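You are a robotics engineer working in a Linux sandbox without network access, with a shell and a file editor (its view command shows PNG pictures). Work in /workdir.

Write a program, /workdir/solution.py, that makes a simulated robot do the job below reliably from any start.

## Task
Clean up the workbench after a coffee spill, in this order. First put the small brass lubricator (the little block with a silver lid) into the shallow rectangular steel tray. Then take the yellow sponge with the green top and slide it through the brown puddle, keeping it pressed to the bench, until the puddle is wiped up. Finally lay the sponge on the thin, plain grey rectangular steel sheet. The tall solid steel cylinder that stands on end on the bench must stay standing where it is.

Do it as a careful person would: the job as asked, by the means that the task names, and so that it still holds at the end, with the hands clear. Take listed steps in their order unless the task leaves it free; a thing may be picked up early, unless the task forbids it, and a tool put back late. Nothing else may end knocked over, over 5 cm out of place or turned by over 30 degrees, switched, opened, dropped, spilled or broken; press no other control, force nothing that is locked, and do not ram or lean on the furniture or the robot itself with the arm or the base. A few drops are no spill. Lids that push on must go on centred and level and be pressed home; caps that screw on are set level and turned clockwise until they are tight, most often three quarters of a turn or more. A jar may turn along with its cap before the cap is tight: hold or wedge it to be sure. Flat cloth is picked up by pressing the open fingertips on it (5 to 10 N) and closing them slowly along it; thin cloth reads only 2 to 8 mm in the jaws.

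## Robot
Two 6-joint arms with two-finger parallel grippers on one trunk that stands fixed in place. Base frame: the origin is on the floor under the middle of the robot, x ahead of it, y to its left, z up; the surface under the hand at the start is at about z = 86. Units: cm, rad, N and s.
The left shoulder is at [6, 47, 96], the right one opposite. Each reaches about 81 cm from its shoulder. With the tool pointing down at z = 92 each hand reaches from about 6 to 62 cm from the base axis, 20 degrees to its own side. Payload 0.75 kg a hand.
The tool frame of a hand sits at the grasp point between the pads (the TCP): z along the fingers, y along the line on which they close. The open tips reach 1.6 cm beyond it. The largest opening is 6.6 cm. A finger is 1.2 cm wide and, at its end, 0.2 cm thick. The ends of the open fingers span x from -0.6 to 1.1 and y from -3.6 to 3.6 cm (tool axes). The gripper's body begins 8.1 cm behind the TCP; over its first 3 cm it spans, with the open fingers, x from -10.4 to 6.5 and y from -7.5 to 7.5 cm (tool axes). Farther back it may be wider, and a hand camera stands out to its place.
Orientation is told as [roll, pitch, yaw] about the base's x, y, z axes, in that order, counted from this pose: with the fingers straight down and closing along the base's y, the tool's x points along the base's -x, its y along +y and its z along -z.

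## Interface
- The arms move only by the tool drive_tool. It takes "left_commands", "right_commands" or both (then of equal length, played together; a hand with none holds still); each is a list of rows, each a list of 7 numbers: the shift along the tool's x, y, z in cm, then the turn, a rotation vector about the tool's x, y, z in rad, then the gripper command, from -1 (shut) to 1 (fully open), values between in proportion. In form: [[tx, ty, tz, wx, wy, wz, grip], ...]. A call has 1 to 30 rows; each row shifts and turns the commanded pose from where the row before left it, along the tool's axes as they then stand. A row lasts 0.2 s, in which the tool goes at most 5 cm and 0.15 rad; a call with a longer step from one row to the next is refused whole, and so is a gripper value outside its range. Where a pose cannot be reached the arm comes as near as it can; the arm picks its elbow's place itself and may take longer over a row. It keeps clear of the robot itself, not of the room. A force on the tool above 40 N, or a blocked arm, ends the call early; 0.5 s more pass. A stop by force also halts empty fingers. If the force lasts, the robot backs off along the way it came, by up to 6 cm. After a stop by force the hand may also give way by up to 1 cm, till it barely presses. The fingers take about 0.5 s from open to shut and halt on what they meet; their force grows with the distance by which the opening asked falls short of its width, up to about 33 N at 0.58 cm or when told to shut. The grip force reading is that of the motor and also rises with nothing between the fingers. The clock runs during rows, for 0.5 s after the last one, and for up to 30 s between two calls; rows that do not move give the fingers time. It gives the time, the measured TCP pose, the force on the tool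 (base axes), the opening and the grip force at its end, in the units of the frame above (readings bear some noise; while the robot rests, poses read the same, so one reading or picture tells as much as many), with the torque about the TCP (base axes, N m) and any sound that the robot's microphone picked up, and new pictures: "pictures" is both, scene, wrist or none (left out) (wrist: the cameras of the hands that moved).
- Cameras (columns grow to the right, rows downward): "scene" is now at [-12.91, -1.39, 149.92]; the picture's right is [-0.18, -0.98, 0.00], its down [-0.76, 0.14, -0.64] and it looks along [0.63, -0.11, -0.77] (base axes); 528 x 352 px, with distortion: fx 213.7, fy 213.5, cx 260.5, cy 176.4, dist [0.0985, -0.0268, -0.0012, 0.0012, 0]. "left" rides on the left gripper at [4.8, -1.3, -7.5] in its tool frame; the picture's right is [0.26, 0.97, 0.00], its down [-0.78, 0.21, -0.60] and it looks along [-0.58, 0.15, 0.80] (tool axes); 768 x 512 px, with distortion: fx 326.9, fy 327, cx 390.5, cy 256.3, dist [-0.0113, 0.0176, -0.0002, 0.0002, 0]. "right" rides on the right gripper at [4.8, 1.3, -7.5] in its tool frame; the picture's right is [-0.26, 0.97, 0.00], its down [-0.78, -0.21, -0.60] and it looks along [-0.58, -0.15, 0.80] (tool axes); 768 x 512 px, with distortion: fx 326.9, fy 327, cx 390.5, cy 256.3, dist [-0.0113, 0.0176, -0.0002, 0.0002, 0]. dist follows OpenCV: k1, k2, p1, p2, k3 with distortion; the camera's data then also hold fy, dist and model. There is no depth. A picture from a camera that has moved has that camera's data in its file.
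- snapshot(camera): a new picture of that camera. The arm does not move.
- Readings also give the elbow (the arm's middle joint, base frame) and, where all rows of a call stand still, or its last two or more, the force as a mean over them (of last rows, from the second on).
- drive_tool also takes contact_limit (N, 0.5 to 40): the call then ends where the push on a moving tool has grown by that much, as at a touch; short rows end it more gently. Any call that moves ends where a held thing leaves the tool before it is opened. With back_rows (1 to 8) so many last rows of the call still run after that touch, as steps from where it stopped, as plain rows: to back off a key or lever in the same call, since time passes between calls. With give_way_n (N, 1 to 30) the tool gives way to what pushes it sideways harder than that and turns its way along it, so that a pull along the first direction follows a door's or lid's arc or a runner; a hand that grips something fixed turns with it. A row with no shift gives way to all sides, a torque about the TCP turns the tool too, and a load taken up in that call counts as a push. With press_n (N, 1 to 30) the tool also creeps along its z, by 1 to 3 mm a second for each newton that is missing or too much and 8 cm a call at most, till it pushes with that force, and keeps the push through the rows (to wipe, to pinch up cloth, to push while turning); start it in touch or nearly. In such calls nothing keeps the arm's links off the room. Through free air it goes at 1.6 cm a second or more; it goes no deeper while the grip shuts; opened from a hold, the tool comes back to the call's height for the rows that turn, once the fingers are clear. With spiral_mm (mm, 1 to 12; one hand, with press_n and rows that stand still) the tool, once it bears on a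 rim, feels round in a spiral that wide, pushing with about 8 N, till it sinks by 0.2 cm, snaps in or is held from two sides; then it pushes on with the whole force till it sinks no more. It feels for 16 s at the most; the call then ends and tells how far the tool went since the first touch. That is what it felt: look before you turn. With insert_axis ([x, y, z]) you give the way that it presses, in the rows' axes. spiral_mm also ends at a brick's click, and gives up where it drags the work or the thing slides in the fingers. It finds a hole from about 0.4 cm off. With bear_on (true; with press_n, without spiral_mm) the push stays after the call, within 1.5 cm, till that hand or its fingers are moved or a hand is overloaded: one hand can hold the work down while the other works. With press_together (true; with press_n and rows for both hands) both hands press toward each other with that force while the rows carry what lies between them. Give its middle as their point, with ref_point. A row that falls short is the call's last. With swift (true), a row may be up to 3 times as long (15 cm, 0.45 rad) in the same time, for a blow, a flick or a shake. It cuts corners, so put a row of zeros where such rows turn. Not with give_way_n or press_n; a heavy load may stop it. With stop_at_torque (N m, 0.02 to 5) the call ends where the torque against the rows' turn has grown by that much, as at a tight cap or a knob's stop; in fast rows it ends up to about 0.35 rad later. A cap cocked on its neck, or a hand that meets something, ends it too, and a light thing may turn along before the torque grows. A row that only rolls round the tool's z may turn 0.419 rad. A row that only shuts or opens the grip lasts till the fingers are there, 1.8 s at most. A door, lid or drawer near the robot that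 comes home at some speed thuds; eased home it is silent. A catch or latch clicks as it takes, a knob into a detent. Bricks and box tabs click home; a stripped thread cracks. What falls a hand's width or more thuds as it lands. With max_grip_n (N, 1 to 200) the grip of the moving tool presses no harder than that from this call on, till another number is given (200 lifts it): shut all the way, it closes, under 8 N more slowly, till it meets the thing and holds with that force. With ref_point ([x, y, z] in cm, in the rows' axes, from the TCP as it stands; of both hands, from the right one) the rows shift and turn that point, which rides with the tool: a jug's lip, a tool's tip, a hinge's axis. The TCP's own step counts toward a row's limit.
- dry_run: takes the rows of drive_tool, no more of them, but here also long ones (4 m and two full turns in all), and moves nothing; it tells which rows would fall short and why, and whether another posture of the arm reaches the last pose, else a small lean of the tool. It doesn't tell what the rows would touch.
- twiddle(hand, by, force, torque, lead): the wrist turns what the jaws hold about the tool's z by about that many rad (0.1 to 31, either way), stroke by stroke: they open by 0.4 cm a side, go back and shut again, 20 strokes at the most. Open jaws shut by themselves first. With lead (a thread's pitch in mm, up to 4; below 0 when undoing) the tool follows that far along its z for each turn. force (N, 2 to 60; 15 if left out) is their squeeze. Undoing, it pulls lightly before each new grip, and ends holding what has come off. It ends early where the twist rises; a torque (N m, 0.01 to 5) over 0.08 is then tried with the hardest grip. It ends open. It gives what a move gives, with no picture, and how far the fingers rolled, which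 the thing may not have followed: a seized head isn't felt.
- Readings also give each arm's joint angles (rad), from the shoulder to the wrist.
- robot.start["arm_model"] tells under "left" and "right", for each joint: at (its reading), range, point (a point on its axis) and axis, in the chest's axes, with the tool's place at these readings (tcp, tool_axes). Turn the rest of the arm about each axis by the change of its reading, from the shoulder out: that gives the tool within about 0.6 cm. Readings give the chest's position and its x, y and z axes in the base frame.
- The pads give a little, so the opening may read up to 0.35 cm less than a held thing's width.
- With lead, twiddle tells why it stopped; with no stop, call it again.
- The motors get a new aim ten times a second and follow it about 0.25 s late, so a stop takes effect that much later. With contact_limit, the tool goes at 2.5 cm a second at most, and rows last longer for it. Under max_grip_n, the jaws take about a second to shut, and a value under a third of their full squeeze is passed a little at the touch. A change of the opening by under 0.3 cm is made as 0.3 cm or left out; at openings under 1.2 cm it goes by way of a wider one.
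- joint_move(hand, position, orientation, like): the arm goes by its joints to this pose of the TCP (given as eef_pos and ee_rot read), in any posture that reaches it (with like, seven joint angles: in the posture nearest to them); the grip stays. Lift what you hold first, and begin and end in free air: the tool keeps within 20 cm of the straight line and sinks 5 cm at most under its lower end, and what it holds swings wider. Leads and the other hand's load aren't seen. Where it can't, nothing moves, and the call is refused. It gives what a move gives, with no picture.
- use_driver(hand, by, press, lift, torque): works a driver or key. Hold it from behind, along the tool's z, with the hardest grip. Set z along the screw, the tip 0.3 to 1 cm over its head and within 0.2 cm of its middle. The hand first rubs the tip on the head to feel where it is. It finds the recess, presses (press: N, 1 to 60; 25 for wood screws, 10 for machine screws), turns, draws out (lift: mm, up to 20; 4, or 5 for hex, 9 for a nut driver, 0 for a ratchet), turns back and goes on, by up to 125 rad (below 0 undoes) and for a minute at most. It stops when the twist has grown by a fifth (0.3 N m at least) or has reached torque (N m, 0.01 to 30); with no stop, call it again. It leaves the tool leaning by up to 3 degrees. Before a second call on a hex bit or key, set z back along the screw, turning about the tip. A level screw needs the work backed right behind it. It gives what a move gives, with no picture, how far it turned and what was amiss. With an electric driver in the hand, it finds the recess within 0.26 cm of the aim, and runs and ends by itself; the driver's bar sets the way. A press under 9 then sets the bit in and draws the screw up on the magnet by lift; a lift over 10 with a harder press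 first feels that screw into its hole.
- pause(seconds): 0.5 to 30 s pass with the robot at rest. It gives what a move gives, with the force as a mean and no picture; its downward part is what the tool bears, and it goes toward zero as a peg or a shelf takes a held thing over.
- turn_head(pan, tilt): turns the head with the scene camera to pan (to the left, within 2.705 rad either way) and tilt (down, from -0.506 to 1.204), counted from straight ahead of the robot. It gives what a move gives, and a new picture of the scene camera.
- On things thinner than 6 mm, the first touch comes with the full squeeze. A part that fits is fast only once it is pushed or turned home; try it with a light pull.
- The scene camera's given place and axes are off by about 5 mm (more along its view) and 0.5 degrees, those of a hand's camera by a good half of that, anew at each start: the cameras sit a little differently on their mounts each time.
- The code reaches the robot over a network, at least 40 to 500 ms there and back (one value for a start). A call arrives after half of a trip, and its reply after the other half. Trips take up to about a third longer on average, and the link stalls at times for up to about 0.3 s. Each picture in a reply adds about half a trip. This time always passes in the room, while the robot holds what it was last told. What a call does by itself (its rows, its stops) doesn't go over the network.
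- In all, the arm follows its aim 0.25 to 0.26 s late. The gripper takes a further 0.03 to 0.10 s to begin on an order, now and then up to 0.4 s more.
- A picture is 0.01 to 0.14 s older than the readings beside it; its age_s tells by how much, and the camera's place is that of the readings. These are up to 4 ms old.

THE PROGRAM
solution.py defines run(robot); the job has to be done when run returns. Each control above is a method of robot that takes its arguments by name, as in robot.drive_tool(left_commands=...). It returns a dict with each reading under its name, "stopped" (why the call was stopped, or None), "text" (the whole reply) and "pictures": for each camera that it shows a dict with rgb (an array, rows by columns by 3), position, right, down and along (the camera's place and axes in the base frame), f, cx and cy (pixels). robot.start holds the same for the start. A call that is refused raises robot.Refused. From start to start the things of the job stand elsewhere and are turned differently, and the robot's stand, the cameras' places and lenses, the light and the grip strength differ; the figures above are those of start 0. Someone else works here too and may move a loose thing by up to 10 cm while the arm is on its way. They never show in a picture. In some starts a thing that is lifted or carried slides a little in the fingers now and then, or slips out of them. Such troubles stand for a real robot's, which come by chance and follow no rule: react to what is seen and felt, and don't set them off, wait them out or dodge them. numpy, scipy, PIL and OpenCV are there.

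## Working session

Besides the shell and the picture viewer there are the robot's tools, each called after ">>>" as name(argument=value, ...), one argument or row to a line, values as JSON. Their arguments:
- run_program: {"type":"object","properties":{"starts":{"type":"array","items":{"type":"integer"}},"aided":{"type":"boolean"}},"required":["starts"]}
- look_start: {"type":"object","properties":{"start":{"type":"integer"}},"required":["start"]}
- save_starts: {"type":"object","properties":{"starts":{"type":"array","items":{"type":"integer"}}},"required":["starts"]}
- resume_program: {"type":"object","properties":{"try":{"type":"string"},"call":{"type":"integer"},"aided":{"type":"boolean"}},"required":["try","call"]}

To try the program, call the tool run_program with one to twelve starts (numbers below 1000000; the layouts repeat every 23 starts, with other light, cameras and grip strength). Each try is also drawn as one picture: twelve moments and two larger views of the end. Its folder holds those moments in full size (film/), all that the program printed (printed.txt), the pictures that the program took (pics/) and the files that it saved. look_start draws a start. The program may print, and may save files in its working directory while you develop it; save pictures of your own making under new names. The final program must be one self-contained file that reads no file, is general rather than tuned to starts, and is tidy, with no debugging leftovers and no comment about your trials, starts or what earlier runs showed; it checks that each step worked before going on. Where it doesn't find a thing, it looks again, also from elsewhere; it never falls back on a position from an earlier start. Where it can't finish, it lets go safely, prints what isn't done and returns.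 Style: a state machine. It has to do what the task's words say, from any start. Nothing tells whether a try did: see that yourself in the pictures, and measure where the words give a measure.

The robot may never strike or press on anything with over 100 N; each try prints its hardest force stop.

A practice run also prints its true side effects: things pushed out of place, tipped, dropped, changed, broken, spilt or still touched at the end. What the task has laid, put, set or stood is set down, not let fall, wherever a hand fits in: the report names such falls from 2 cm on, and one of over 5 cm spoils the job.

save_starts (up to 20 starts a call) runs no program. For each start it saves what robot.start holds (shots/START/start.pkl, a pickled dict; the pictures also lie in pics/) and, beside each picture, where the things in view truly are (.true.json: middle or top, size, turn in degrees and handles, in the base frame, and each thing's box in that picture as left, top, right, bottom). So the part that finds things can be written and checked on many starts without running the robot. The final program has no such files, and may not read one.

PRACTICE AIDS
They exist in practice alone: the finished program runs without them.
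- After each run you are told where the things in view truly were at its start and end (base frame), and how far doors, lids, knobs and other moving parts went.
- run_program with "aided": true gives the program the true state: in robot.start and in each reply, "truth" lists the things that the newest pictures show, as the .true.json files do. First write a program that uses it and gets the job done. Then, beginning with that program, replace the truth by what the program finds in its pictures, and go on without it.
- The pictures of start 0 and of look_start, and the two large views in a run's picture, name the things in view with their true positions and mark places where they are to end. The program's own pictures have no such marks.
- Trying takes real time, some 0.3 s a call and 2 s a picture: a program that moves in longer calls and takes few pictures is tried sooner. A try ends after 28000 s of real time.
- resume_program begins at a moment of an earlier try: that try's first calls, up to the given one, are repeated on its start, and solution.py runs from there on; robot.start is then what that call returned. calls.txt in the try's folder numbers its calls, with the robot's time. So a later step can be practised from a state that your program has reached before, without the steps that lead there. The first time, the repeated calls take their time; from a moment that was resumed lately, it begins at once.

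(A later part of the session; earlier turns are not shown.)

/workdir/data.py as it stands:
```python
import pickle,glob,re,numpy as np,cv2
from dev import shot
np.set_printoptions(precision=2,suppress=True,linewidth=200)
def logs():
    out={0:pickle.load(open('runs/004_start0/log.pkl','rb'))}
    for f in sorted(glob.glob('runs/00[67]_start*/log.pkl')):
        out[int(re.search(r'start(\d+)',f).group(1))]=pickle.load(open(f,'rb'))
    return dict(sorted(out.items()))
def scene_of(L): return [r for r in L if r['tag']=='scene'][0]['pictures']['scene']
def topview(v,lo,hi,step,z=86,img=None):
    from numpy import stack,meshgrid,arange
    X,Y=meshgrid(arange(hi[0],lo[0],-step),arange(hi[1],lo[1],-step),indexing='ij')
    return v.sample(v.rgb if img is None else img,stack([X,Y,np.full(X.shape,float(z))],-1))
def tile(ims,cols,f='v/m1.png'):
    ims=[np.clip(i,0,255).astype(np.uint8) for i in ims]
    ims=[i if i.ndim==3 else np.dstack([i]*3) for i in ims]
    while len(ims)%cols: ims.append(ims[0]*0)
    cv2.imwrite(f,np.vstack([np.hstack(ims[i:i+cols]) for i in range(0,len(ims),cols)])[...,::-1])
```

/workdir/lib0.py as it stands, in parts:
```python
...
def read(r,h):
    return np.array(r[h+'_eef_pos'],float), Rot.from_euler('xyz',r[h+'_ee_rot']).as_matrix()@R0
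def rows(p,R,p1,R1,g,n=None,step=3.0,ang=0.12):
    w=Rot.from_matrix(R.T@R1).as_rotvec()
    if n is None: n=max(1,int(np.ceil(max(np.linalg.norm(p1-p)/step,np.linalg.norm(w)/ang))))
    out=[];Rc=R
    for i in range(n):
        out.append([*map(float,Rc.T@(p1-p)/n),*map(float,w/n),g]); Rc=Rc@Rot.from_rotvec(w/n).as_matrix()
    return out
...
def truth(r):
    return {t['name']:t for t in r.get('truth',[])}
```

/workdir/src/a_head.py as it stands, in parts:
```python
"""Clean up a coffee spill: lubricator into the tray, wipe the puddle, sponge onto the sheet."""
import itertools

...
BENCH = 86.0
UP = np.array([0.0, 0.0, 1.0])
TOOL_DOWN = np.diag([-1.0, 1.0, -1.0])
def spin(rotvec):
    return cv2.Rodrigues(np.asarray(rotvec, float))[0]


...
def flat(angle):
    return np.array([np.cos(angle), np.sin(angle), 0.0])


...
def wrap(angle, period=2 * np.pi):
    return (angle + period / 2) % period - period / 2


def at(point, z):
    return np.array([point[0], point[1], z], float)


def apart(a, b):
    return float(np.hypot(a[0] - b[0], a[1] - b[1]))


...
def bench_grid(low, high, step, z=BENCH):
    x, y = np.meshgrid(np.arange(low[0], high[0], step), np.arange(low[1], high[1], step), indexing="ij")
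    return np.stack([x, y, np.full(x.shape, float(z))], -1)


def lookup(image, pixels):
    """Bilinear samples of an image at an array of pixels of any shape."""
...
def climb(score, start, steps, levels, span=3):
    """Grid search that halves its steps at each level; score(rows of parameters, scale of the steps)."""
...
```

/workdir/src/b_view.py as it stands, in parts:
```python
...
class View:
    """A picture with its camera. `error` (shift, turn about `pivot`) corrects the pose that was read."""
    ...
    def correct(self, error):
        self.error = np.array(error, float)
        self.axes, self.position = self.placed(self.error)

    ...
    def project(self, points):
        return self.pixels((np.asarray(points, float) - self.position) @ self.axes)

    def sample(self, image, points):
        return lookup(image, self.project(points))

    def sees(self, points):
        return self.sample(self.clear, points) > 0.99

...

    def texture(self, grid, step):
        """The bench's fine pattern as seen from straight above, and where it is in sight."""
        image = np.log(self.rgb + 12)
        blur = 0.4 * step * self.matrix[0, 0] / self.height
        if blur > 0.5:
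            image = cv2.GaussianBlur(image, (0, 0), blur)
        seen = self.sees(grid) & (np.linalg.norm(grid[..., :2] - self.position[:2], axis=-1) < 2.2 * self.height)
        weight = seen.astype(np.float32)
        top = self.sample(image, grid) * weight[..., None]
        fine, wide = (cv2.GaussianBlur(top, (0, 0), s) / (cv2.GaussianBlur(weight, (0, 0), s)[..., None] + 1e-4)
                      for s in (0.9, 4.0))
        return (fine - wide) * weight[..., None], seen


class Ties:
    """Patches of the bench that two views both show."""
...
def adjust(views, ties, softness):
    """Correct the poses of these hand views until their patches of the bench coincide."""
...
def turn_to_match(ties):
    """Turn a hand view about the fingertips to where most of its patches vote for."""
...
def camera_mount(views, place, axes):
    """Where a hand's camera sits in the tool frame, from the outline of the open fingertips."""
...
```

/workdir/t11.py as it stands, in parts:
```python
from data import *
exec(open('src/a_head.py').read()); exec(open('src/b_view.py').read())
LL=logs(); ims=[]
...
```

View /workdir/v/m1.png

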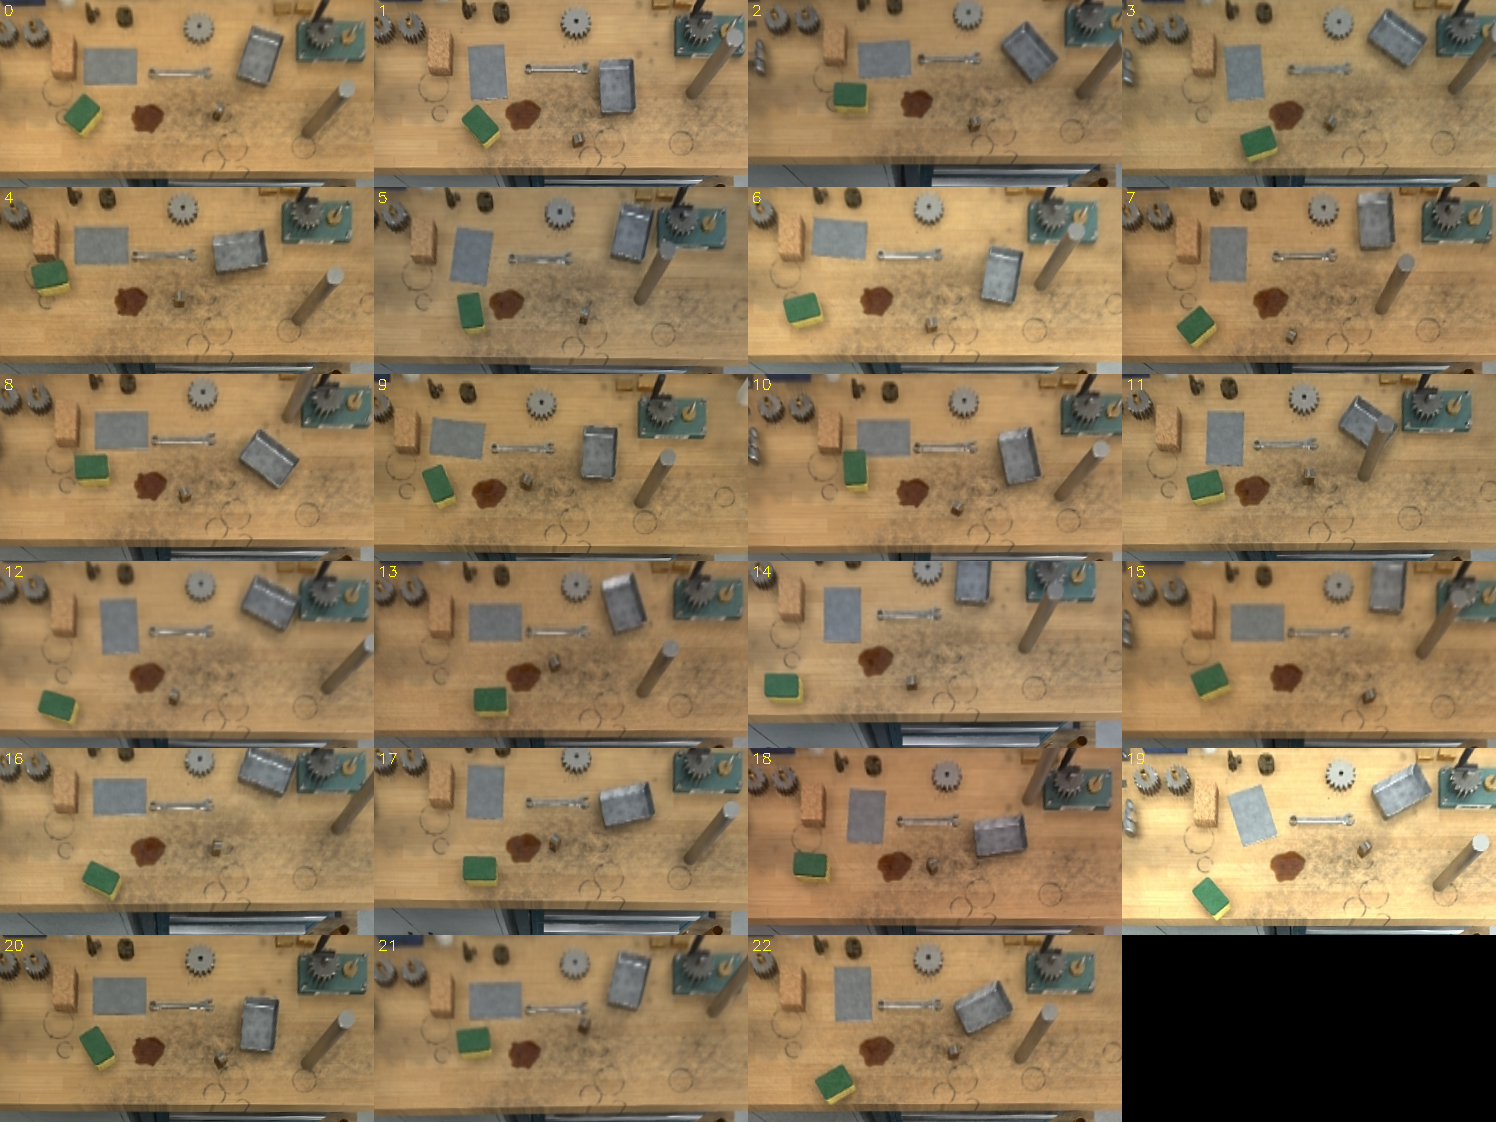

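```bash
cd /workdir && cat > t12.py <<'E'
from data import *
exec(open('src/a_head.py').read()); exec(open('src/b_view.py').read())
LL=logs(); out={}
def reading(r,n): return np.array(r[n+'_eef_pos'],float),Rotation.from_euler('xyz',r[n+'_ee_rot']).as_matrix()@TOOL_DOWN
for s,L in list(LL.items())[1:]:
    scene=View(scene_of(L)); p,R=reading(L[0],'right'); v=View(L[0]['pictures']['right'],p); mount=camera_mount([v],R.T@(v.position-p),R.T@v.axes)
    rs=[r for r in L[1:] if 'right' in (r.get('pictures') or {})]; views=[]; ties=[]; err=np.zeros(6); rec=[]
    for r in rs:
        p,R=reading(r,'right'); v=View(r['pictures']['right'],p,p+R@mount); v.correct(err)
        if not views: turn_to_match(Ties(scene,v,.35,.2*v.height+1,10))
        for reach,soft in((1.5,3),(.7,1.5)):
            tt=[Ties(scene,v,.3,max(reach,1.2))]+[Ties(u,v,max(u.height,v.height)/180,reach) for u in views[-2:]]
            adjust([v],tt,soft)
        views.append(v); ties+=tt; adjust(views,ties,1.5); err=v.error.copy()
    T={t['name']:t for t in [r for r in L if r['tag']=='scene'][0]['truth']}
    out[s]=dict(T=T,views=[(r['pictures']['right'],v.pivot,v.read_position,v.error,{t['name']:t for t in r['truth']}.get('brass lubricator')) for r,v in zip(rs,views)])
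    print(s,len(rs),end='; ')
pickle.dump(out,open('hv.pkl','wb'))
E
time python t12.py
cat >> data.py <<'E'
def handviews(View):
    out={}
    for s,d in pickle.load(open('hv.pkl','rb')).items():
        vs=[]
        for pic,piv,pos,err,t in d['views']:
            v=View(pic,piv,pos); v.correct(err); v.truth=t; vs.append(v)
        out[s]=vs
    return out
def crop(v,c,r=4,n=160,img=None):
    uv=v.project(c); d=np.linalg.norm(v.position-c); h=v.matrix[0,0]*r/d
    M=np.array([[h*2/n,0,uv[0]-h],[0,h*2/n,uv[1]-h]])
    return np.ascontiguousarray(np.clip(cv2.warpAffine(v.rgb if img is None else img,M,(n,n),flags=cv2.INTER_LINEAR|cv2.WARP_INVERSE_MAP),0,255).astype(np.uint8)),lambda P:(v.project(P)-uv+h)*n/2/h
E
cat > t13.py <<'E'
from data import *
exec(open('src/a_head.py').read()); exec(open('src/b_view.py').read())
ims=[]
for s,vs in handviews(View).items():
    for v in (vs[0],vs[-1]):
        im,_=crop(v,np.array(v.truth['centre'])); cv2.putText(im,str(s),(3,15),0,.5,(255,255,0),1); ims.append(im)
tile(ims,8)
E
python t13.py
```

```text
1 3; 2 3; 3 3; 4 3; 5 3; 6 3; 7 3; 8 3; 9 3; 10 3; 11 3; 12 3; 13 3; 14 3; 15 3; 16 3; 17 3; 18 3; 19 3; 20 3; 21 3; 22 3; 
real	0m40.718s
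user	0m45.928s
sys	0m0.440s
```

View /workdir/v/m1.png

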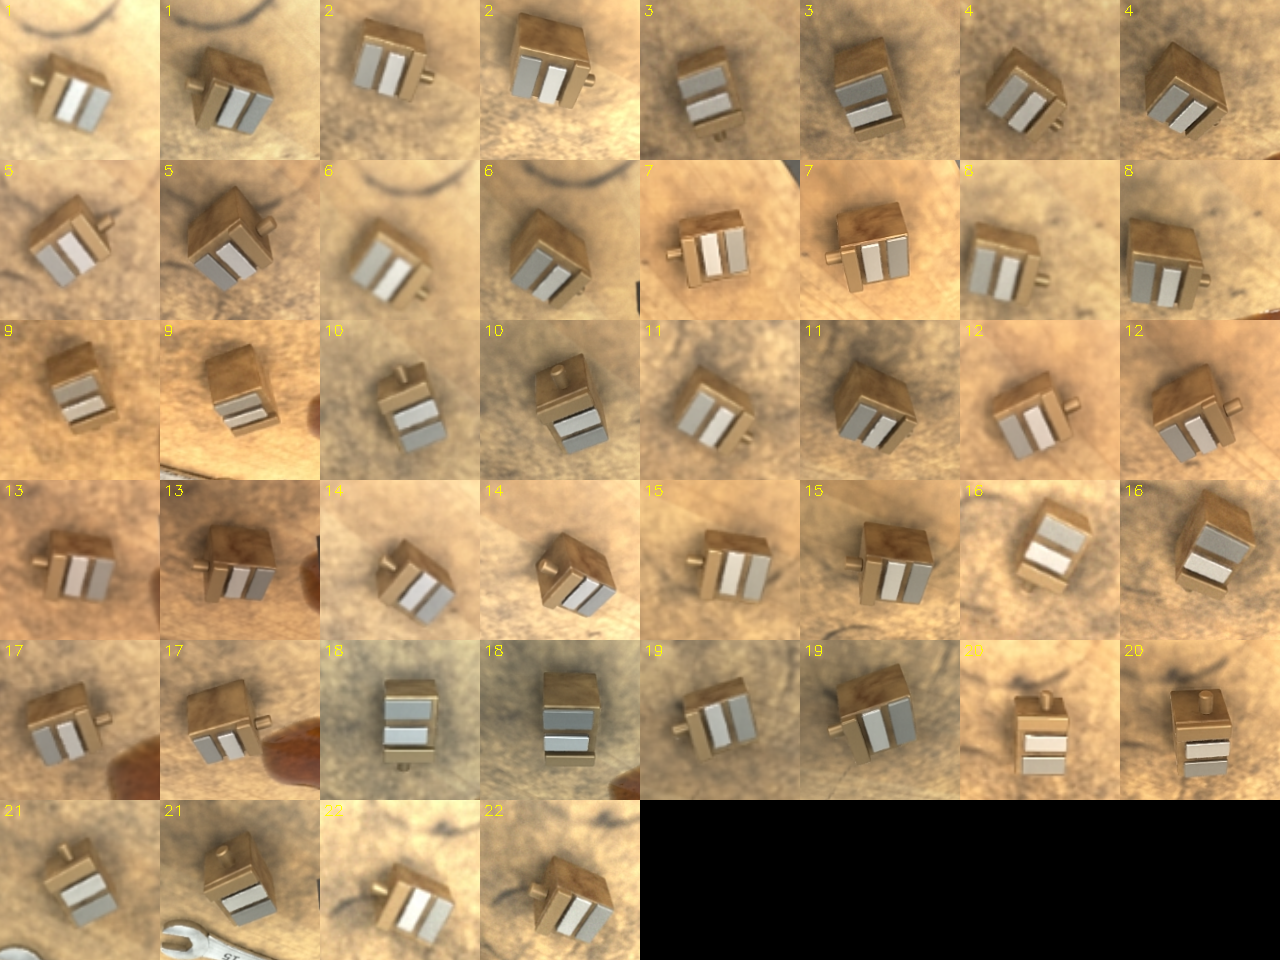

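```bash
cd /workdir && cat > t14.py <<'E'
from data import *
exec(open('src/a_head.py').read()); exec(open('src/b_view.py').read())
LL=logs(); ims=[];
for s,L in list(LL.items()):
    v=View(scene_of(L)); T={t['name']:t for t in [r for r in L if r['tag']=='scene'][0]['truth']}
    ims.append(np.hstack([crop(v,np.array(T['brass lubricator']['centre']),6,120)[0],crop(v,np.array(T['steel billet']['centre']),11,120)[0],crop(v,np.array(T['steel parts tray']['centre']),11,120)[0]]))
tile(ims,4)
E
python t14.py
```

```text
(no output)
```

View /workdir/v/m1.png

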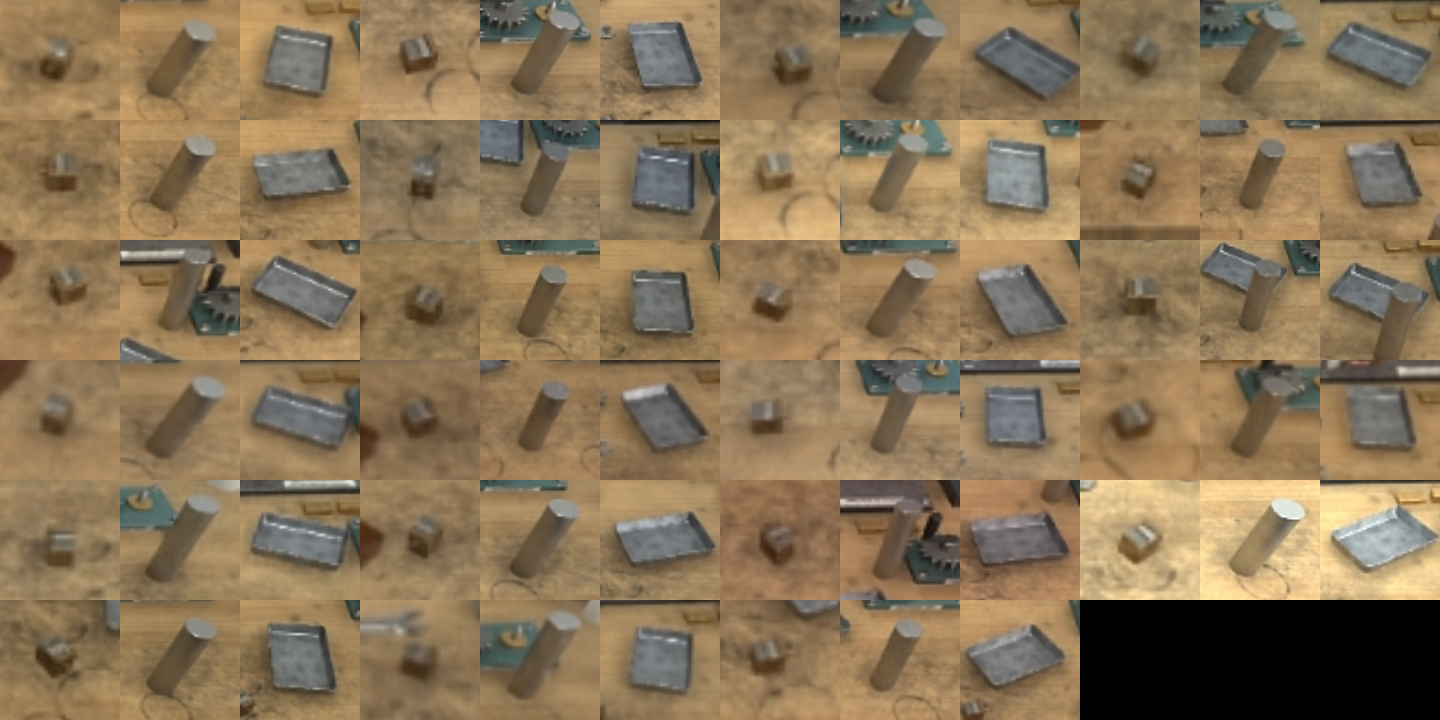

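```bash
cd /workdir && cat > src/c_find.py <<'E'

# ---------------------------------------------------------------- finding things

STEEL, GREEN, BROWN = (-0.22, 0.32), (-0.63, 0.0), (0.26, -0.06)
TABLE = bench_grid((18, -70), (80, 62), 0.5)


class Slab:
    """A rectangular thing: its size, the heights between which it shows its colour, and that colour."""

    def __init__(self, length, width, low, high, colour):
        self.half, self.low, self.high, self.colour = np.array([length, width]) / 2, BENCH + low, BENCH + high, colour


TRAY, SHEET, SPONGE = Slab(15, 10, 0, 2.2, STEEL), Slab(16, 11, 0, 0.3, STEEL), Slab(9.4, 6.4, 2.6, 3.2, GREEN)
BILLET_RADIUS, BILLET_TOP = 2.0, BENCH + 14
BLOCK = np.array([2.3, 2.75, 2.85])


class Found:
    """Where a thing is: its middle, the bearing of its long side, and how well the picture bears that out."""

    def __init__(self, centre, yaw, score):
        self.centre, self.yaw, self.score = np.array(centre, float), float(yaw), float(score)

    def local(self, points):
        return ((np.asarray(points, float) - self.centre) @ spin([0, 0, self.yaw]))[..., :2]

    def outside(self, points, half):
        """Distance of points from the outline; below zero within it."""
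        excess = np.abs(self.local(points)) - half
        return np.linalg.norm(np.maximum(excess, 0), axis=-1) + np.minimum(excess.max(-1), 0)


def lay_out(rows, points):
    """Model points (x, y, height) for each row (x, y, yaw)."""
    cos, sin = np.cos(rows[:, 2:3]), np.sin(rows[:, 2:3])
    x, y, z = np.moveaxis(points, -1, 0)
    return np.stack([rows[:, :1] + cos * x - sin * y, rows[:, 1:2] + sin * x + cos * y, z + 0 * cos], -1)


def peaks(response, grid, count, spacing):
    response, found = response.copy(), []
    for _ in range(count):
        index = np.unravel_index(response.argmax(), response.shape)
        found.append((grid[index], float(response[index]), index))
        response[np.linalg.norm(grid[..., :2] - grid[index][:2], axis=-1) < spacing] = -9
    return found


def likeness(view, colour):
    """One at this colour, zero at the bench's and at any other."""
    gap = np.linalg.norm(view.tints[..., :2] - np.float32(colour), axis=-1)
    return np.clip(1.25 - 1.4 * gap / np.float32(np.linalg.norm(colour)), 0, 1)


def fit_slab(view, slab, guess, reach=0.5):
    """Fit the outline of a rectangular thing to the edges of its colour."""
    image = likeness(view, slab.colour)
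    normals = np.repeat([[0, 1, 0], [0, -1, 0], [1, 0, 0], [-1, 0, 0]], [14, 14, 9, 9], axis=0)
    along = np.concatenate([np.linspace(-0.82, 0.82, count) for count in (14, 14, 9, 9)])[:, None]
    edge = (normals + along * np.abs(normals[:, [1, 0, 2]])) * [*slab.half, 0]
    facing = (guess.local(view.position) - edge[:, :2]) * normals[:, :2]
    edge[:, 2] = np.where(facing.sum(1) > 0, slab.low, slab.high)
    pixel = np.linalg.norm(view.position - guess.centre) / view.matrix[0, 0]

    def score(rows, scale):
        offset = normals * (max(1.5 * pixel + 0.06, reach * scale))
        inner, outer = view.project(lay_out(rows, edge - offset)), view.project(lay_out(rows, edge + offset))
        seen = lookup(view.clear, inner) * lookup(view.clear, outer)
        return ((lookup(image, inner) - lookup(image, outer)) * seen).mean(1)

    best, top = climb(score, [*guess.centre[:2], guess.yaw], reach * np.array([1, 1, 0.12]), 6, span=2)
    return Found(at(best, slab.high), best[2], top)


def find_slabs(view, slab, count=1):
    """The likeliest places of a rectangular thing anywhere in the picture."""
    grid = TABLE + [0, 0, (slab.low + slab.high) / 2 - BENCH]
    top = view.sample(likeness(view, slab.colour), grid)
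    patch = bench_grid((-11, -11), (11.1, 11.1), 0.5)
    yaws = np.arange(0, np.pi, np.pi / 24)
    responses = []
    for yaw in yaws:
        gap = Found((0, 0, 0), yaw, 0).outside(patch, slab.half)
        inner, ring = gap < 0, (gap > 0.5) & (gap < 2)
        responses.append(cv2.filter2D(top, -1, inner / inner.sum() - ring / ring.sum()))
    responses = np.array(responses)
    return [fit_slab(view, slab, Found(point, yaws[responses[(np.s_[:], *index)].argmax()], value))
            for point, value, index in peaks(responses.max(0), grid, count, 10) if value > 0.45]


def plainness(view, thing):
    """High where the inside of a steel rectangle is evenly lit, as a flat sheet's is and a tray's is not."""
    inside = bench_grid((-6.9, -4.6), (7, 4.7), 0.4, z=BENCH + 0.6).reshape(-1, 3)
    points = lay_out(np.array([[*thing.centre[:2], thing.yaw]]), inside)
    return -float(view.sample(view.tints[..., 2], points).std())


def find_steel(view):
    """The tray and the sheet, or None for both where the two cannot be told apart."""
    pair = sorted(find_slabs(view, SHEET, 2), key=lambda thing: plainness(view, thing))
    if len(pair) < 2:
        return None, None
    return fit_slab(view, TRAY, pair[0]), pair[1]


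def find_billet(view):
    """The standing cylinder: a light steel top on a shaft that is darker than what lies beside it."""
    steel, light = likeness(view, STEEL), view.tints[..., 2]
    ring = np.array([flat(angle) for angle in np.arange(8) * np.pi / 4])
    heights = np.linspace(BENCH + 0.7, BENCH + 8, 8)[:, None] * UP

    def score(rows, _):
        foot = np.c_[rows, np.zeros(len(rows))][:, None]
        away = (foot - view.position) * [1, 1, 0]
        away /= np.linalg.norm(away, axis=-1, keepdims=True)
        across = np.cross(UP, away)
        edges = [np.tanh((view.sample(light, foot + heights + 2.6 * way)
                          - view.sample(light, foot + heights + 1.4 * way)) / 0.3).mean(1) for way in (across, -across)]
        base = np.tanh((view.sample(light, foot + BENCH * UP - 2.8 * away)
                        - view.sample(light, foot + (BENCH + 0.6) * UP - 2 * away))[:, 0] / 0.4)
        top = foot + BILLET_TOP * UP
        lid = view.sample(steel, top + 1.3 * ring).mean(1)
        shaft = view.sample(steel, foot + heights - 2 * away).mean(1)
        return (2 * np.minimum(*edges) + base + 2 * lid - shaft) / 5

    spots = TABLE[..., :2].reshape(-1, 2)
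    best, top = climb(score, spots[score(spots, 1).argmax()], 0.25, 2)
    return Found(at(best, BENCH), 0, top) if top > 0.4 else None
E
python - <<'E'
import re
p='/workdir/src/b_view.py'; s=open(p).read()
s=s.replace('''    def texture(self, grid, step):''','''    @functools.cached_property
    def tints(self):
        """Logarithms of red over green, blue over green, and green, counted from the bare bench's."""
        red, green, blue = np.moveaxis(np.log(cv2.GaussianBlur(self.rgb, (0, 0), 0.6) + 4), -1, 0)
        tints = np.stack([red - green, blue - green, green], -1)
        grid = bench_grid((28, -45), (60, 42), 0.7)
        samples = self.sample(tints, grid)[self.sees(grid)]
        if len(samples) < 50:
            samples = tints[::8, ::8].reshape(-1, 3)
        warmth = samples[:, 0] - samples[:, 1]
        return tints - np.median(samples[np.abs(warmth - np.percentile(warmth, 70)) < 0.15], axis=0)

    def texture(self, grid, step):''')
open(p,'w').write(s)
p='/workdir/src/a_head.py'; s=open(p).read()
s=s.replace('import itertools','import functools\nimport itertools'); open(p,'w').write(s)
E
cat > load.py <<'E'
from data import *
import time,glob
for f in sorted(glob.glob('src/*.py')): exec(open(f).read())
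def scenes():
    return {s:(View(scene_of(L)),{t['name']:t for t in [r for r in L if r['tag']=='scene'][0]['truth']}) for s,L in logs().items()}
E
cat > t15.py <<'E'
exec(open('load.py').read())
for s,(v,T) in scenes().items():
    t0=time.time(); tray,sheet=find_steel(v); sp=find_slabs(v,SPONGE,2); b=find_billet(v); t1=time.time()-t0
    def e(f,n):
        if f is None: return 'None'
        t=T[n]; return f"{(f.centre-t['centre'])[:2]} {np.degrees(wrap(f.yaw-np.radians(t['yaw']),np.pi)) if 'yaw' in t and 'bil' not in n else 0:.0f} {f.score:.2f}"
    print(s,'T',e(tray,'steel parts tray'),round(plainness(v,tray),2),'S',e(sheet,'steel tender panel'),round(plainness(v,sheet),2),'G',len(sp),e(sp[0],'sponge'),'B',e(b,'steel billet'),round(t1,2))
E
python t15.py
```

```text
0 T [1.23 0.1 ] 1 0.75 -0.11 S [-0.1   0.55] -1 0.86 -0.02 G 1 [-0.19  0.62] 0 0.77 B [-0.23  0.48] 0 0.81 0.29
1 T [ 2.07 -0.57] 1 0.74 -0.14 S [ 1.12 -0.07] -1 0.93 -0.02 G 1 [ 0.92 -0.06] 0 0.91 B [ 1.27 -0.77] 0 0.84 0.27
2 T [ 0.48 -1.58] 1 0.57 -0.11 S [-1.08 -0.99] 0 0.86 -0.02 G 1 [-0.94 -1.04] 0 0.70 B [-0.2  -0.48] 0 0.79 0.27
3 T [ 2.64 -0.68] 1 0.62 -0.12 S [0.84 0.32] 0 0.91 -0.03 G 1 [0.67 0.21] 0 0.85 B [1.35 0.2 ] 0 0.87 0.27
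4 T [ 2.37 -0.  ] -1 0.69 -0.12 S [1.38 0.7 ] 0 0.83 -0.02 G 1 [1.04 0.85] 0 0.81 B [ 1.1  -0.27] 0 0.85 0.27
5 T [ 0.92 -0.79] 1 0.76 -0.14 S [ 0.47 -0.29] -0 0.92 -0.02 G 1 [ 0.28 -0.23] 0 0.90 B [-0.08 -0.32] 0 0.86 0.27
6 T [2.17 0.38] 1 0.80 -0.13 S [1.54 1.43] 0 0.86 -0.02 G 1 [1.06 1.44] 0 0.85 B [1.17 0.48] 0 0.81 0.27
7 T [ 2.6  -0.52] -1 0.74 -0.14 S [ 0.85 -0.04] 0 0.90 -0.02 G 1 [ 0.56 -0.12] 0 0.85 B [ 0.8 -0.1] 0 0.85 0.28
8 T [ 2.87 -1.3 ] -0 0.71 -0.13 S [ 1.88 -0.38] 0 0.83 -0.02 G 1 [ 1.76 -0.31] 0 0.77 B [10.73 47.15] 0 0.66 0.28
9 T [ 0.71 -0.02] 0 0.71 -0.14 S [-0.41 -0.21] -0 0.87 -0.02 G 1 [-0.2  -0.14] 0 0.85 B [-0.67  0.25] 0 0.82 0.28
10 T [ 0.54 -0.09] 1 0.69 -0.17 S [-0.41  0.33] 0 0.78 -0.03 G 1 [-0.24  0.3 ] 0 0.81 B [-0.08  0.62] 0 0.75 0.29
11 T [ 2.07 -0.27] -3 0.47 -0.14 S [0.55 0.67] 0 0.91 -0.02 G 1 [0.38 0.52] 0 0.85 B [0.75 0.55] 0 0.77 0.28
12 T [ 1.8  -0.83] -2 0.62 -0.11 S [0.78 0.4 ] 0 0.89 -0.02 G 1 [0.57 0.79] 0 0.85 B [ 0.35 -0.1 ] 0 0.85 0.27
13 T [ 1.5  -0.94] 1 0.65 -0.18 S [ 0.47 -0.41] 0 0.82 -0.02 G 1 [ 0.43 -0.37] 0 0.79 B [ 0.58 -0.27] 0 0.86 0.27
14 T [2.3  0.98] 1 0.75 -0.11 S [0.52 1.47] 1 0.91 -0.02 G 1 [0.25 1.47] 0 0.85 B [1.2  0.73] 0 0.85 0.28
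15 T [ 1.74 -0.01] 0 0.70 -0.11 S [0.28 0.45] 0 0.83 -0.02 G 1 [0.34 0.61] 0 0.77 B [0.58 0.12] 0 0.86 0.28
16 T [ 0.7  -0.23] -4 0.57 -0.14 S [-0.88  0.14] -0 0.82 -0.02 G 1 [-0.63  0.07] 0 0.84 B [-0.1   0.33] 0 0.83 0.28
17 T [ 0.76 -0.68] -2 0.63 -0.18 S [ 0.57 -0.44] -0 0.90 -0.02 G 1 [ 0.57 -0.29] 0 0.86 B [0.12 0.12] 0 0.76 0.28
18 T [0.74 0.55] -2 0.65 -0.16 S [-0.06  0.43] 1 0.89 -0.03 G 1 [0.09 0.34] 0 0.81 B [ 9.15 47.45] 0 0.67 0.28
19 T [ 1.48 -1.36] 1 0.55 -0.14 S [ 0.09 -0.2 ] 0 0.90 -0.03 G 1 [-0.04 -0.1 ] 0 0.91 B [ 0.1  -0.38] 0 0.84 0.28
20 T [ 1.48 -0.06] 0 0.79 -0.15 S [0.75 0.22] 0 0.85 -0.02 G 1 [0.47 0.26] 0 0.88 B [0.17 0.33] 0 0.85 0.28
21 T [ 1.16 -0.3 ] 2 0.76 -0.1 S [-0.86 -0.33] 2 0.81 -0.02 G 1 [-0.77 -0.6 ] 0 0.70 B [ 0.52 -0.3 ] 0 0.77 0.28
22 T [1.71 0.52] 1 0.67 -0.15 S [0.7  1.13] 1 0.90 -0.02 G 1 [0.43 0.84] 0 0.87 B [0.65 0.9 ] 0 0.85 0.28
```

```bash
cd /workdir && cat > t16.py <<'E'
exec(open('load.py').read())
P=[]
for s,(v,T) in scenes().items():
    b=find_billet(v); c=b.centre if s not in(8,18) else np.array(T['steel billet']['centre'])+([1.6,-.6,0] if s==8 else [0,.4,0])
    c=at(c,0); away=(c-v.position)*[1,1,0]; away/=np.linalg.norm(away); ac=np.cross(UP,away)
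    prof=np.array([[v.sample(v.tints,c+z*UP+2*(-away*np.cos(a)+ac*np.sin(a))) for a in(-.7,0,.7)] for z in(86.8,89,92,95,98.5)])
    P.append(prof)
P=np.array(P); print(P.mean(0).reshape(5,9)); print(P.std(0).reshape(5,9)); print(P[8].reshape(5,9))
E
python t16.py
```

```text
[[-0.01  0.04 -0.47  0.01 -0.03 -0.59  0.02 -0.06 -0.57]
 [-0.02  0.06 -0.42 -0.01  0.02 -0.47  0.01 -0.03 -0.5 ]
 [-0.04  0.08 -0.38 -0.01  0.03 -0.45 -0.   -0.01 -0.47]
 [-0.04  0.1  -0.4  -0.01  0.04 -0.46 -0.01  0.01 -0.49]
 [-0.06  0.14 -0.41 -0.03  0.07 -0.52 -0.03  0.05 -0.48]]
[[0.01 0.03 0.08 0.01 0.03 0.08 0.02 0.03 0.08]
 [0.01 0.02 0.05 0.01 0.03 0.05 0.01 0.02 0.03]
 [0.03 0.04 0.04 0.02 0.04 0.04 0.02 0.03 0.04]
 [0.02 0.03 0.05 0.02 0.04 0.03 0.03 0.05 0.05]
 [0.02 0.04 0.09 0.02 0.03 0.06 0.03 0.06 0.04]]
[[-0.03  0.03 -0.29  0.02 -0.02 -0.4   0.02 -0.05 -0.4 ]
 [-0.05  0.11 -0.37 -0.04  0.07 -0.4   0.01 -0.05 -0.47]
 [-0.11  0.18 -0.35 -0.07  0.14 -0.38 -0.01  0.01 -0.42]
 [-0.1   0.2  -0.37 -0.08  0.13 -0.46 -0.04  0.01 -0.38]
 [-0.09  0.15 -0.34 -0.08  0.15 -0.45 -0.01  0.03 -0.5 ]]
```

```bash
cd /workdir && python - <<'E'
p='/workdir/src/c_find.py'; s=open(p).read()
i=s.index('def find_billet')
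s=s[:i]+'''def find_billet(view):
    """The standing cylinder: a light steel top on an evenly dull shaft."""
    steel = likeness(view, STEEL)
    dull = np.exp(-(((view.tints - np.float32(SHAFT)) / np.float32([0.12, 0.2, 0.22])) ** 2).sum(-1))
    ring = np.array([flat(angle) for angle in np.arange(8) * np.pi / 4])
    heights = np.linspace(BENCH + 1, BILLET_TOP - 3, 8)[:, None] * UP

    def score(rows, _):
        foot = np.c_[rows, np.zeros(len(rows))][:, None]
        away = (foot - view.position) * [1, 1, 0]
        away /= np.linalg.norm(away, axis=-1, keepdims=True)
        across = np.cross(UP, away)
        within, beside = (sum(view.sample(dull, foot + heights + way * across).mean(1) for way in (-gap, gap)) / 2
                          for gap in (1.3, 2.7))
        base = view.sample(dull, foot + heights[0] - 2 * away) - view.sample(dull, foot + BENCH * UP - 3 * away)
        lid = view.sample(steel, foot + BILLET_TOP * UP + 1.3 * ring).mean(1)
        return (3 * within - 2 * beside + base[:, 0] / 2 + 1.5 * lid) / 5

    spots = TABLE[..., :2].reshape(-1, 2)
    SC = score(spots, 1); print('   second',peaks(SC.reshape(TABLE.shape[:2]),TABLE,2,9)[1][1],end=' ')
    best, top = climb(score, spots[score(spots, 1).argmax()], 0.25, 2)
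    return Found(at(best, BENCH), 0, top) if top > 0.4 else None
'''
s=s.replace("STEEL, GREEN, BROWN = (-0.22, 0.32), (-0.63, 0.0), (0.26, -0.06)","STEEL, GREEN, BROWN, SHAFT = (-0.22, 0.32), (-0.63, 0.0), (0.26, -0.06), (-0.03, 0.05, -0.45)")
s=s.replace("Slab(15, 10, 0, 2.2, STEEL)","Slab(15, 10, 2.2, 2.2, STEEL)")
open(p,'w').write(s)
E
cat > t15.py <<'E'
exec(open('load.py').read())
for s,(v,T) in scenes().items():
    t0=time.time(); tray,sheet=find_steel(v); b=find_billet(v); t1=time.time()-t0
    def e(f,n):
        if f is None: return 'None'
        t=T[n]; return f"{(f.centre-t['centre'])[:2]} {np.degrees(wrap(f.yaw-np.radians(t['yaw']),np.pi)) if 'yaw' in t and 'bil' not in n else 0:.0f} {f.score:.2f}"
    print(s,'T',e(tray,'steel parts tray'),'S',e(sheet,'steel tender panel'),'B',e(b,'steel billet'))
E
python t15.py
```

```text
   second 0.4953814446926117 0 T [-0.13  0.54] 0 0.80 S [-0.1   0.55] -1 0.86 B [-0.73  0.73] 0 0.76
   second 0.48949748277664185 1 T [ 0.87 -0.35] 0 0.81 S [ 1.12 -0.07] -1 0.93 B [ 2.27 -1.65] 0 0.78
   second 0.48603734374046326 2 T [-0.79 -0.41] 1 0.78 S [-1.08 -0.99] 0 0.86 B [-0.95  0.27] 0 0.70
   second 0.49376851320266724 3 T [1.23 0.36] 1 0.73 S [0.84 0.32] 0 0.91 B [0.35 0.58] 0 0.72
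   second 0.4498084485530853 4 T [1.24 0.14] -0 0.77 S [1.38 0.7 ] 0 0.83 B [ 1.1  -0.52] 0 0.80
   second 0.4824553430080414 5 T [ 0.08 -0.49] 0 0.82 S [ 0.47 -0.29] -0 0.92 B [ 0.17 -0.7 ] 0 0.83
   second 0.43320712447166443 6 T [0.89 0.76] -1 0.81 S [1.54 1.43] 0 0.86 B [0.8 1.1] 0 0.79
   second 0.455767959356308 7 T [ 1.63 -0.19] 0 0.80 S [ 0.85 -0.04] 0 0.90 B [0.55 0.27] 0 0.74
   second 0.4835208058357239 8 T [ 1.56 -0.38] 0 0.80 S [ 1.88 -0.38] 0 0.83 B [ 2.1  -1.35] 0 0.73
   second 0.5592025518417358 9 T [-0.74  0.2 ] 0 0.86 S [-0.41 -0.21] -0 0.87 B [-0.92  0.38] 0 0.83
   second 0.5211377739906311 10 T [-0.45  0.53] 1 0.85 S [-0.41  0.33] 0 0.78 B [-0.33  1.  ] 0 0.77
   second 0.47204190492630005 11 T [0.85 0.49] 2 0.65 S [0.55 0.67] 0 0.91 B [0.  0.3] 0 0.71
   second 0.46728649735450745 12 T [0.63 0.05] 1 0.66 S [0.78 0.4 ] 0 0.89 B [-0.4   0.15] 0 0.76
   second 0.5021214485168457 13 T [ 0.78 -0.08] -0 0.79 S [ 0.47 -0.41] 0 0.82 B [ 0.08 -0.02] 0 0.76
   second 0.472987562417984 14 T [1.22 1.14] 1 0.75 S [0.52 1.47] 1 0.91 B [1.33 0.23] 0 0.85
   second 0.4981217384338379 15 T [0.9  0.37] 0 0.69 S [0.28 0.45] 0 0.83 B [ 0.7  -0.12] 0 0.81
   second 0.5302210450172424 16 T [-0.14  0.38] -1 0.62 S [-0.88  0.14] -0 0.82 B [-0.48  0.2 ] 0 0.71
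   second 0.4581150412559509 17 T [-0.05 -0.21] -2 0.76 S [ 0.57 -0.44] -0 0.90 B [-1.    0.12] 0 0.69
   second 0.5443826913833618 18 T [-0.24  0.84] -0 0.83 S [-0.06  0.43] 1 0.89 B [-0.23  0.45] 0 0.75
   second 0.512231171131134 19 T [ 0.39 -1.43] 2 0.54 S [ 0.09 -0.2 ] 0 0.90 B [-0.65 -0.12] 0 0.76
   second 0.49601230025291443 20 T [0.23 0.27] 0 0.86 S [0.75 0.22] 0 0.85 B [-0.33  0.58] 0 0.83
   second 0.547294557094574 21 T [0.08 0.03] 1 0.81 S [-0.86 -0.33] 2 0.81 B [ 0.52 -0.42] 0 0.69
   second 0.5182334780693054 22 T [0.58 1.08] 1 0.82 S [0.7  1.13] 1 0.90 B [0.15 1.02] 0 0.83
```

```bash
cd /workdir && python - <<'E'
p='/workdir/src/c_find.py'; s=open(p).read()
i=s.index('def find_billet')
s=s[:i]+'''def find_billet(view):
    """The standing cylinder: a light steel top on a dull shaft that is darker than the bench round its foot."""
    steel, light = likeness(view, STEEL), view.tints[..., 2]
    dull = np.exp(-(((view.tints - np.float32(SHAFT)) / np.float32([0.12, 0.2, 0.22])) ** 2).sum(-1))
    ring = np.array([flat(angle) for angle in np.arange(8) * np.pi / 4])
    heights = np.linspace(BENCH + 0.7, BILLET_TOP - 3, 8)[:, None] * UP

    def score(rows, _):
        foot = np.c_[rows, np.zeros(len(rows))][:, None]
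        away = (foot - view.position) * [1, 1, 0]
        away /= np.linalg.norm(away, axis=-1, keepdims=True)
        across = np.cross(UP, away)

        def step(inner, outer):
            return np.tanh((view.sample(light, foot + outer) - view.sample(light, foot + inner)) / 0.3).mean(1)

        outline = sum(step(heights[:5] + 1.4 * way, heights[:5] + 2.6 * way) for way in (across, -across))
        outline += step(heights[0] - 2 * away, BENCH * UP - 2.8 * away)
        shaft = sum(view.sample(dull, foot + heights + gap * across).mean(1) for gap in (-1.2, 0, 1.2)) / 3
        lid = view.sample(steel, foot + BILLET_TOP * UP + 1.3 * ring).mean(1)
        return shaft * (1 + outline) / 4 * (0.3 + 0.7 * lid)

    spots = TABLE[..., :2].reshape(-1, 2)
    SC = score(spots, 1); print('   second %.2f'%peaks(SC.reshape(TABLE.shape[:2]),TABLE,2,9)[1][1],end=' ')
    best, top = climb(score, spots[score(spots, 1).argmax()], 0.25, 2)
    return Found(at(best, BENCH), 0, top) if top > 0.25 else None
'''
open(p,'w').write(s)
E
python t15.py | sed 's/ T .* S / S /'
```

```text
   second 0.29 0 S [-0.1   0.55] -1 0.86 B [-0.35  0.6 ] 0 0.69
   second 0.23 1 S [ 1.12 -0.07] -1 0.93 B [ 1.27 -0.65] 0 0.75
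   second 0.23 2 S [-1.08 -0.99] 0 0.86 B [-0.45 -0.73] 0 0.65
   second 0.22 3 S [0.84 0.32] 0 0.91 B [1.35 0.08] 0 0.71
   second 0.19 4 S [1.38 0.7 ] 0 0.83 B [ 0.85 -0.27] 0 0.71
   second 0.26 5 S [ 0.47 -0.29] -0 0.92 B [-0.08 -0.45] 0 0.72
   second 0.19 6 S [1.54 1.43] 0 0.86 B [1.3 0.6] 0 0.70
   second 0.19 7 S [ 0.85 -0.04] 0 0.90 B [ 0.67 -0.1 ] 0 0.65
   second 0.19 8 S [ 1.88 -0.38] 0 0.83 B [ 1.73 -0.85] 0 0.36
   second 0.36 9 S [-0.41 -0.21] -0 0.87 B [-0.67  0.25] 0 0.76
   second 0.27 10 S [-0.41  0.33] 0 0.78 B [-0.08  0.5 ] 0 0.68
   second 0.21 11 S [0.55 0.67] 0 0.91 B [0.5 0.3] 0 0.67
   second 0.25 12 S [0.78 0.4 ] 0 0.89 B [-0.02 -0.1 ] 0 0.71
   second 0.26 13 S [ 0.47 -0.41] 0 0.82 B [ 0.33 -0.15] 0 0.60
   second 0.17 14 S [0.52 1.47] 1 0.91 B [0.95 0.6 ] 0 0.76
   second 0.25 15 S [0.28 0.45] 0 0.83 B [0.45 0.  ] 0 0.77
   second 0.26 16 S [-0.88  0.14] -0 0.82 B [-0.35  0.2 ] 0 0.70
   second 0.17 17 S [ 0.57 -0.44] -0 0.90 B [0. 0.] 0 0.63
   second 0.32 18 S [-0.06  0.43] 1 0.89 B [-0.35  0.58] 0 0.40
   second 0.27 19 S [ 0.09 -0.2 ] 0 0.90 B [-0.15 -0.38] 0 0.64
   second 0.25 20 S [0.75 0.22] 0 0.85 B [0.05 0.33] 0 0.74
   second 0.33 21 S [-0.86 -0.33] 2 0.81 B [ 0.4 -0.3] 0 0.59
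   second 0.30 22 S [0.7  1.13] 1 0.90 B [0.52 0.9 ] 0 0.71
```

```bash
cd /workdir && python - <<'E'
p='/workdir/src/c_find.py'; s=open(p).read()
s=s.replace('''            return np.tanh((view.sample(light, foot + outer) - view.sample(light, foot + inner)) / 0.3).mean(1)
''','''            rise = view.sample(light, foot + outer) - view.sample(light, foot + inner)
            return np.tanh(np.maximum(rise, -rise - 0.25) / 0.3).mean(1)
''')
s=s.replace('''        lid = view.sample(steel, foot + BILLET_TOP * UP + 1.3 * ring).mean(1)
        return shaft * (1 + outline) / 4 * (0.3 + 0.7 * lid)''','''        lid = view.sample(steel, foot + BILLET_TOP * UP + 1.3 * ring).mean(1)
        return shaft * (0.3 + outline) / 3.3 * (0.2 + 0.8 * lid)''')
s=s.replace("print('   second %.2f'%peaks(SC.reshape(TABLE.shape[:2]),TABLE,2,9)[1][1],end=' ')","pk=peaks(SC.reshape(TABLE.shape[:2]),TABLE,2,9); print('   second %.2f'%pk[1][1],pk[1][0][:2],end=' ')")
open(p,'w').write(s)
E
python t15.py | sed 's/ T .* B / B /'
```

```text
   second 0.24 [79.5 -1. ] 0 B [-0.35  0.6 ] 0 0.65
   second 0.19 [79.5 -9.5] 1 B [ 1.27 -0.65] 0 0.72
   second 0.15 [63.  28.5] 2 B [-0.45 -0.73] 0 0.62
   second 0.17 [ 79.5 -13.5] 3 B [1.35 0.08] 0 0.69
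   second 0.18 [ 72.  -40.5] 4 B [ 0.85 -0.27] 0 0.68
   second 0.21 [79.5  3. ] 5 B [-0.08 -0.45] 0 0.70
   second 0.16 [ 71.5 -39.5] 6 B [1.17 0.6 ] 0 0.67
   second 0.15 [79.5 -9. ] 7 B [ 0.67 -0.1 ] 0 0.63
   second 0.16 [ 71.5 -45.5] 8 B [ 2.1  -0.98] 0 0.49
   second 0.30 [79.5  7.5] 9 B [-0.67  0.25] 0 0.74
   second 0.22 [ 79.5 -13.5] 10 B [-0.08  0.5 ] 0 0.64
   second 0.18 [79.5 -4.5] 11 B [0.5 0.3] 0 0.64
   second 0.21 [79.5 -9. ] 12 B [-0.02 -0.1 ] 0 0.68
   second 0.21 [79.5 -9.5] 13 B [ 0.33 -0.27] 0 0.58
   second 0.15 [ 76.  -38.5] 14 B [1.08 0.6 ] 0 0.73
   second 0.20 [ 79.5 -13.5] 15 B [0.45 0.  ] 0 0.74
   second 0.22 [ 57.5 -57. ] 16 B [-0.35  0.2 ] 0 0.68
   second 0.15 [ 72.5 -43.5] 17 B [0. 0.] 0 0.59
   second 0.27 [79.5 -1. ] 18 B [-0.23  0.95] 0 0.51
   second 0.22 [ 79.5 -14. ] 19 B [-0.15 -0.38] 0 0.61
   second 0.21 [79.5 -1. ] 20 B [0.05 0.33] 0 0.71
   second 0.28 [79.5 -1.5] 21 B [ 0.4  -0.17] 0 0.54
   second 0.26 [ 38.  -11.5] 22 B [0.52 0.9 ] 0 0.69
```

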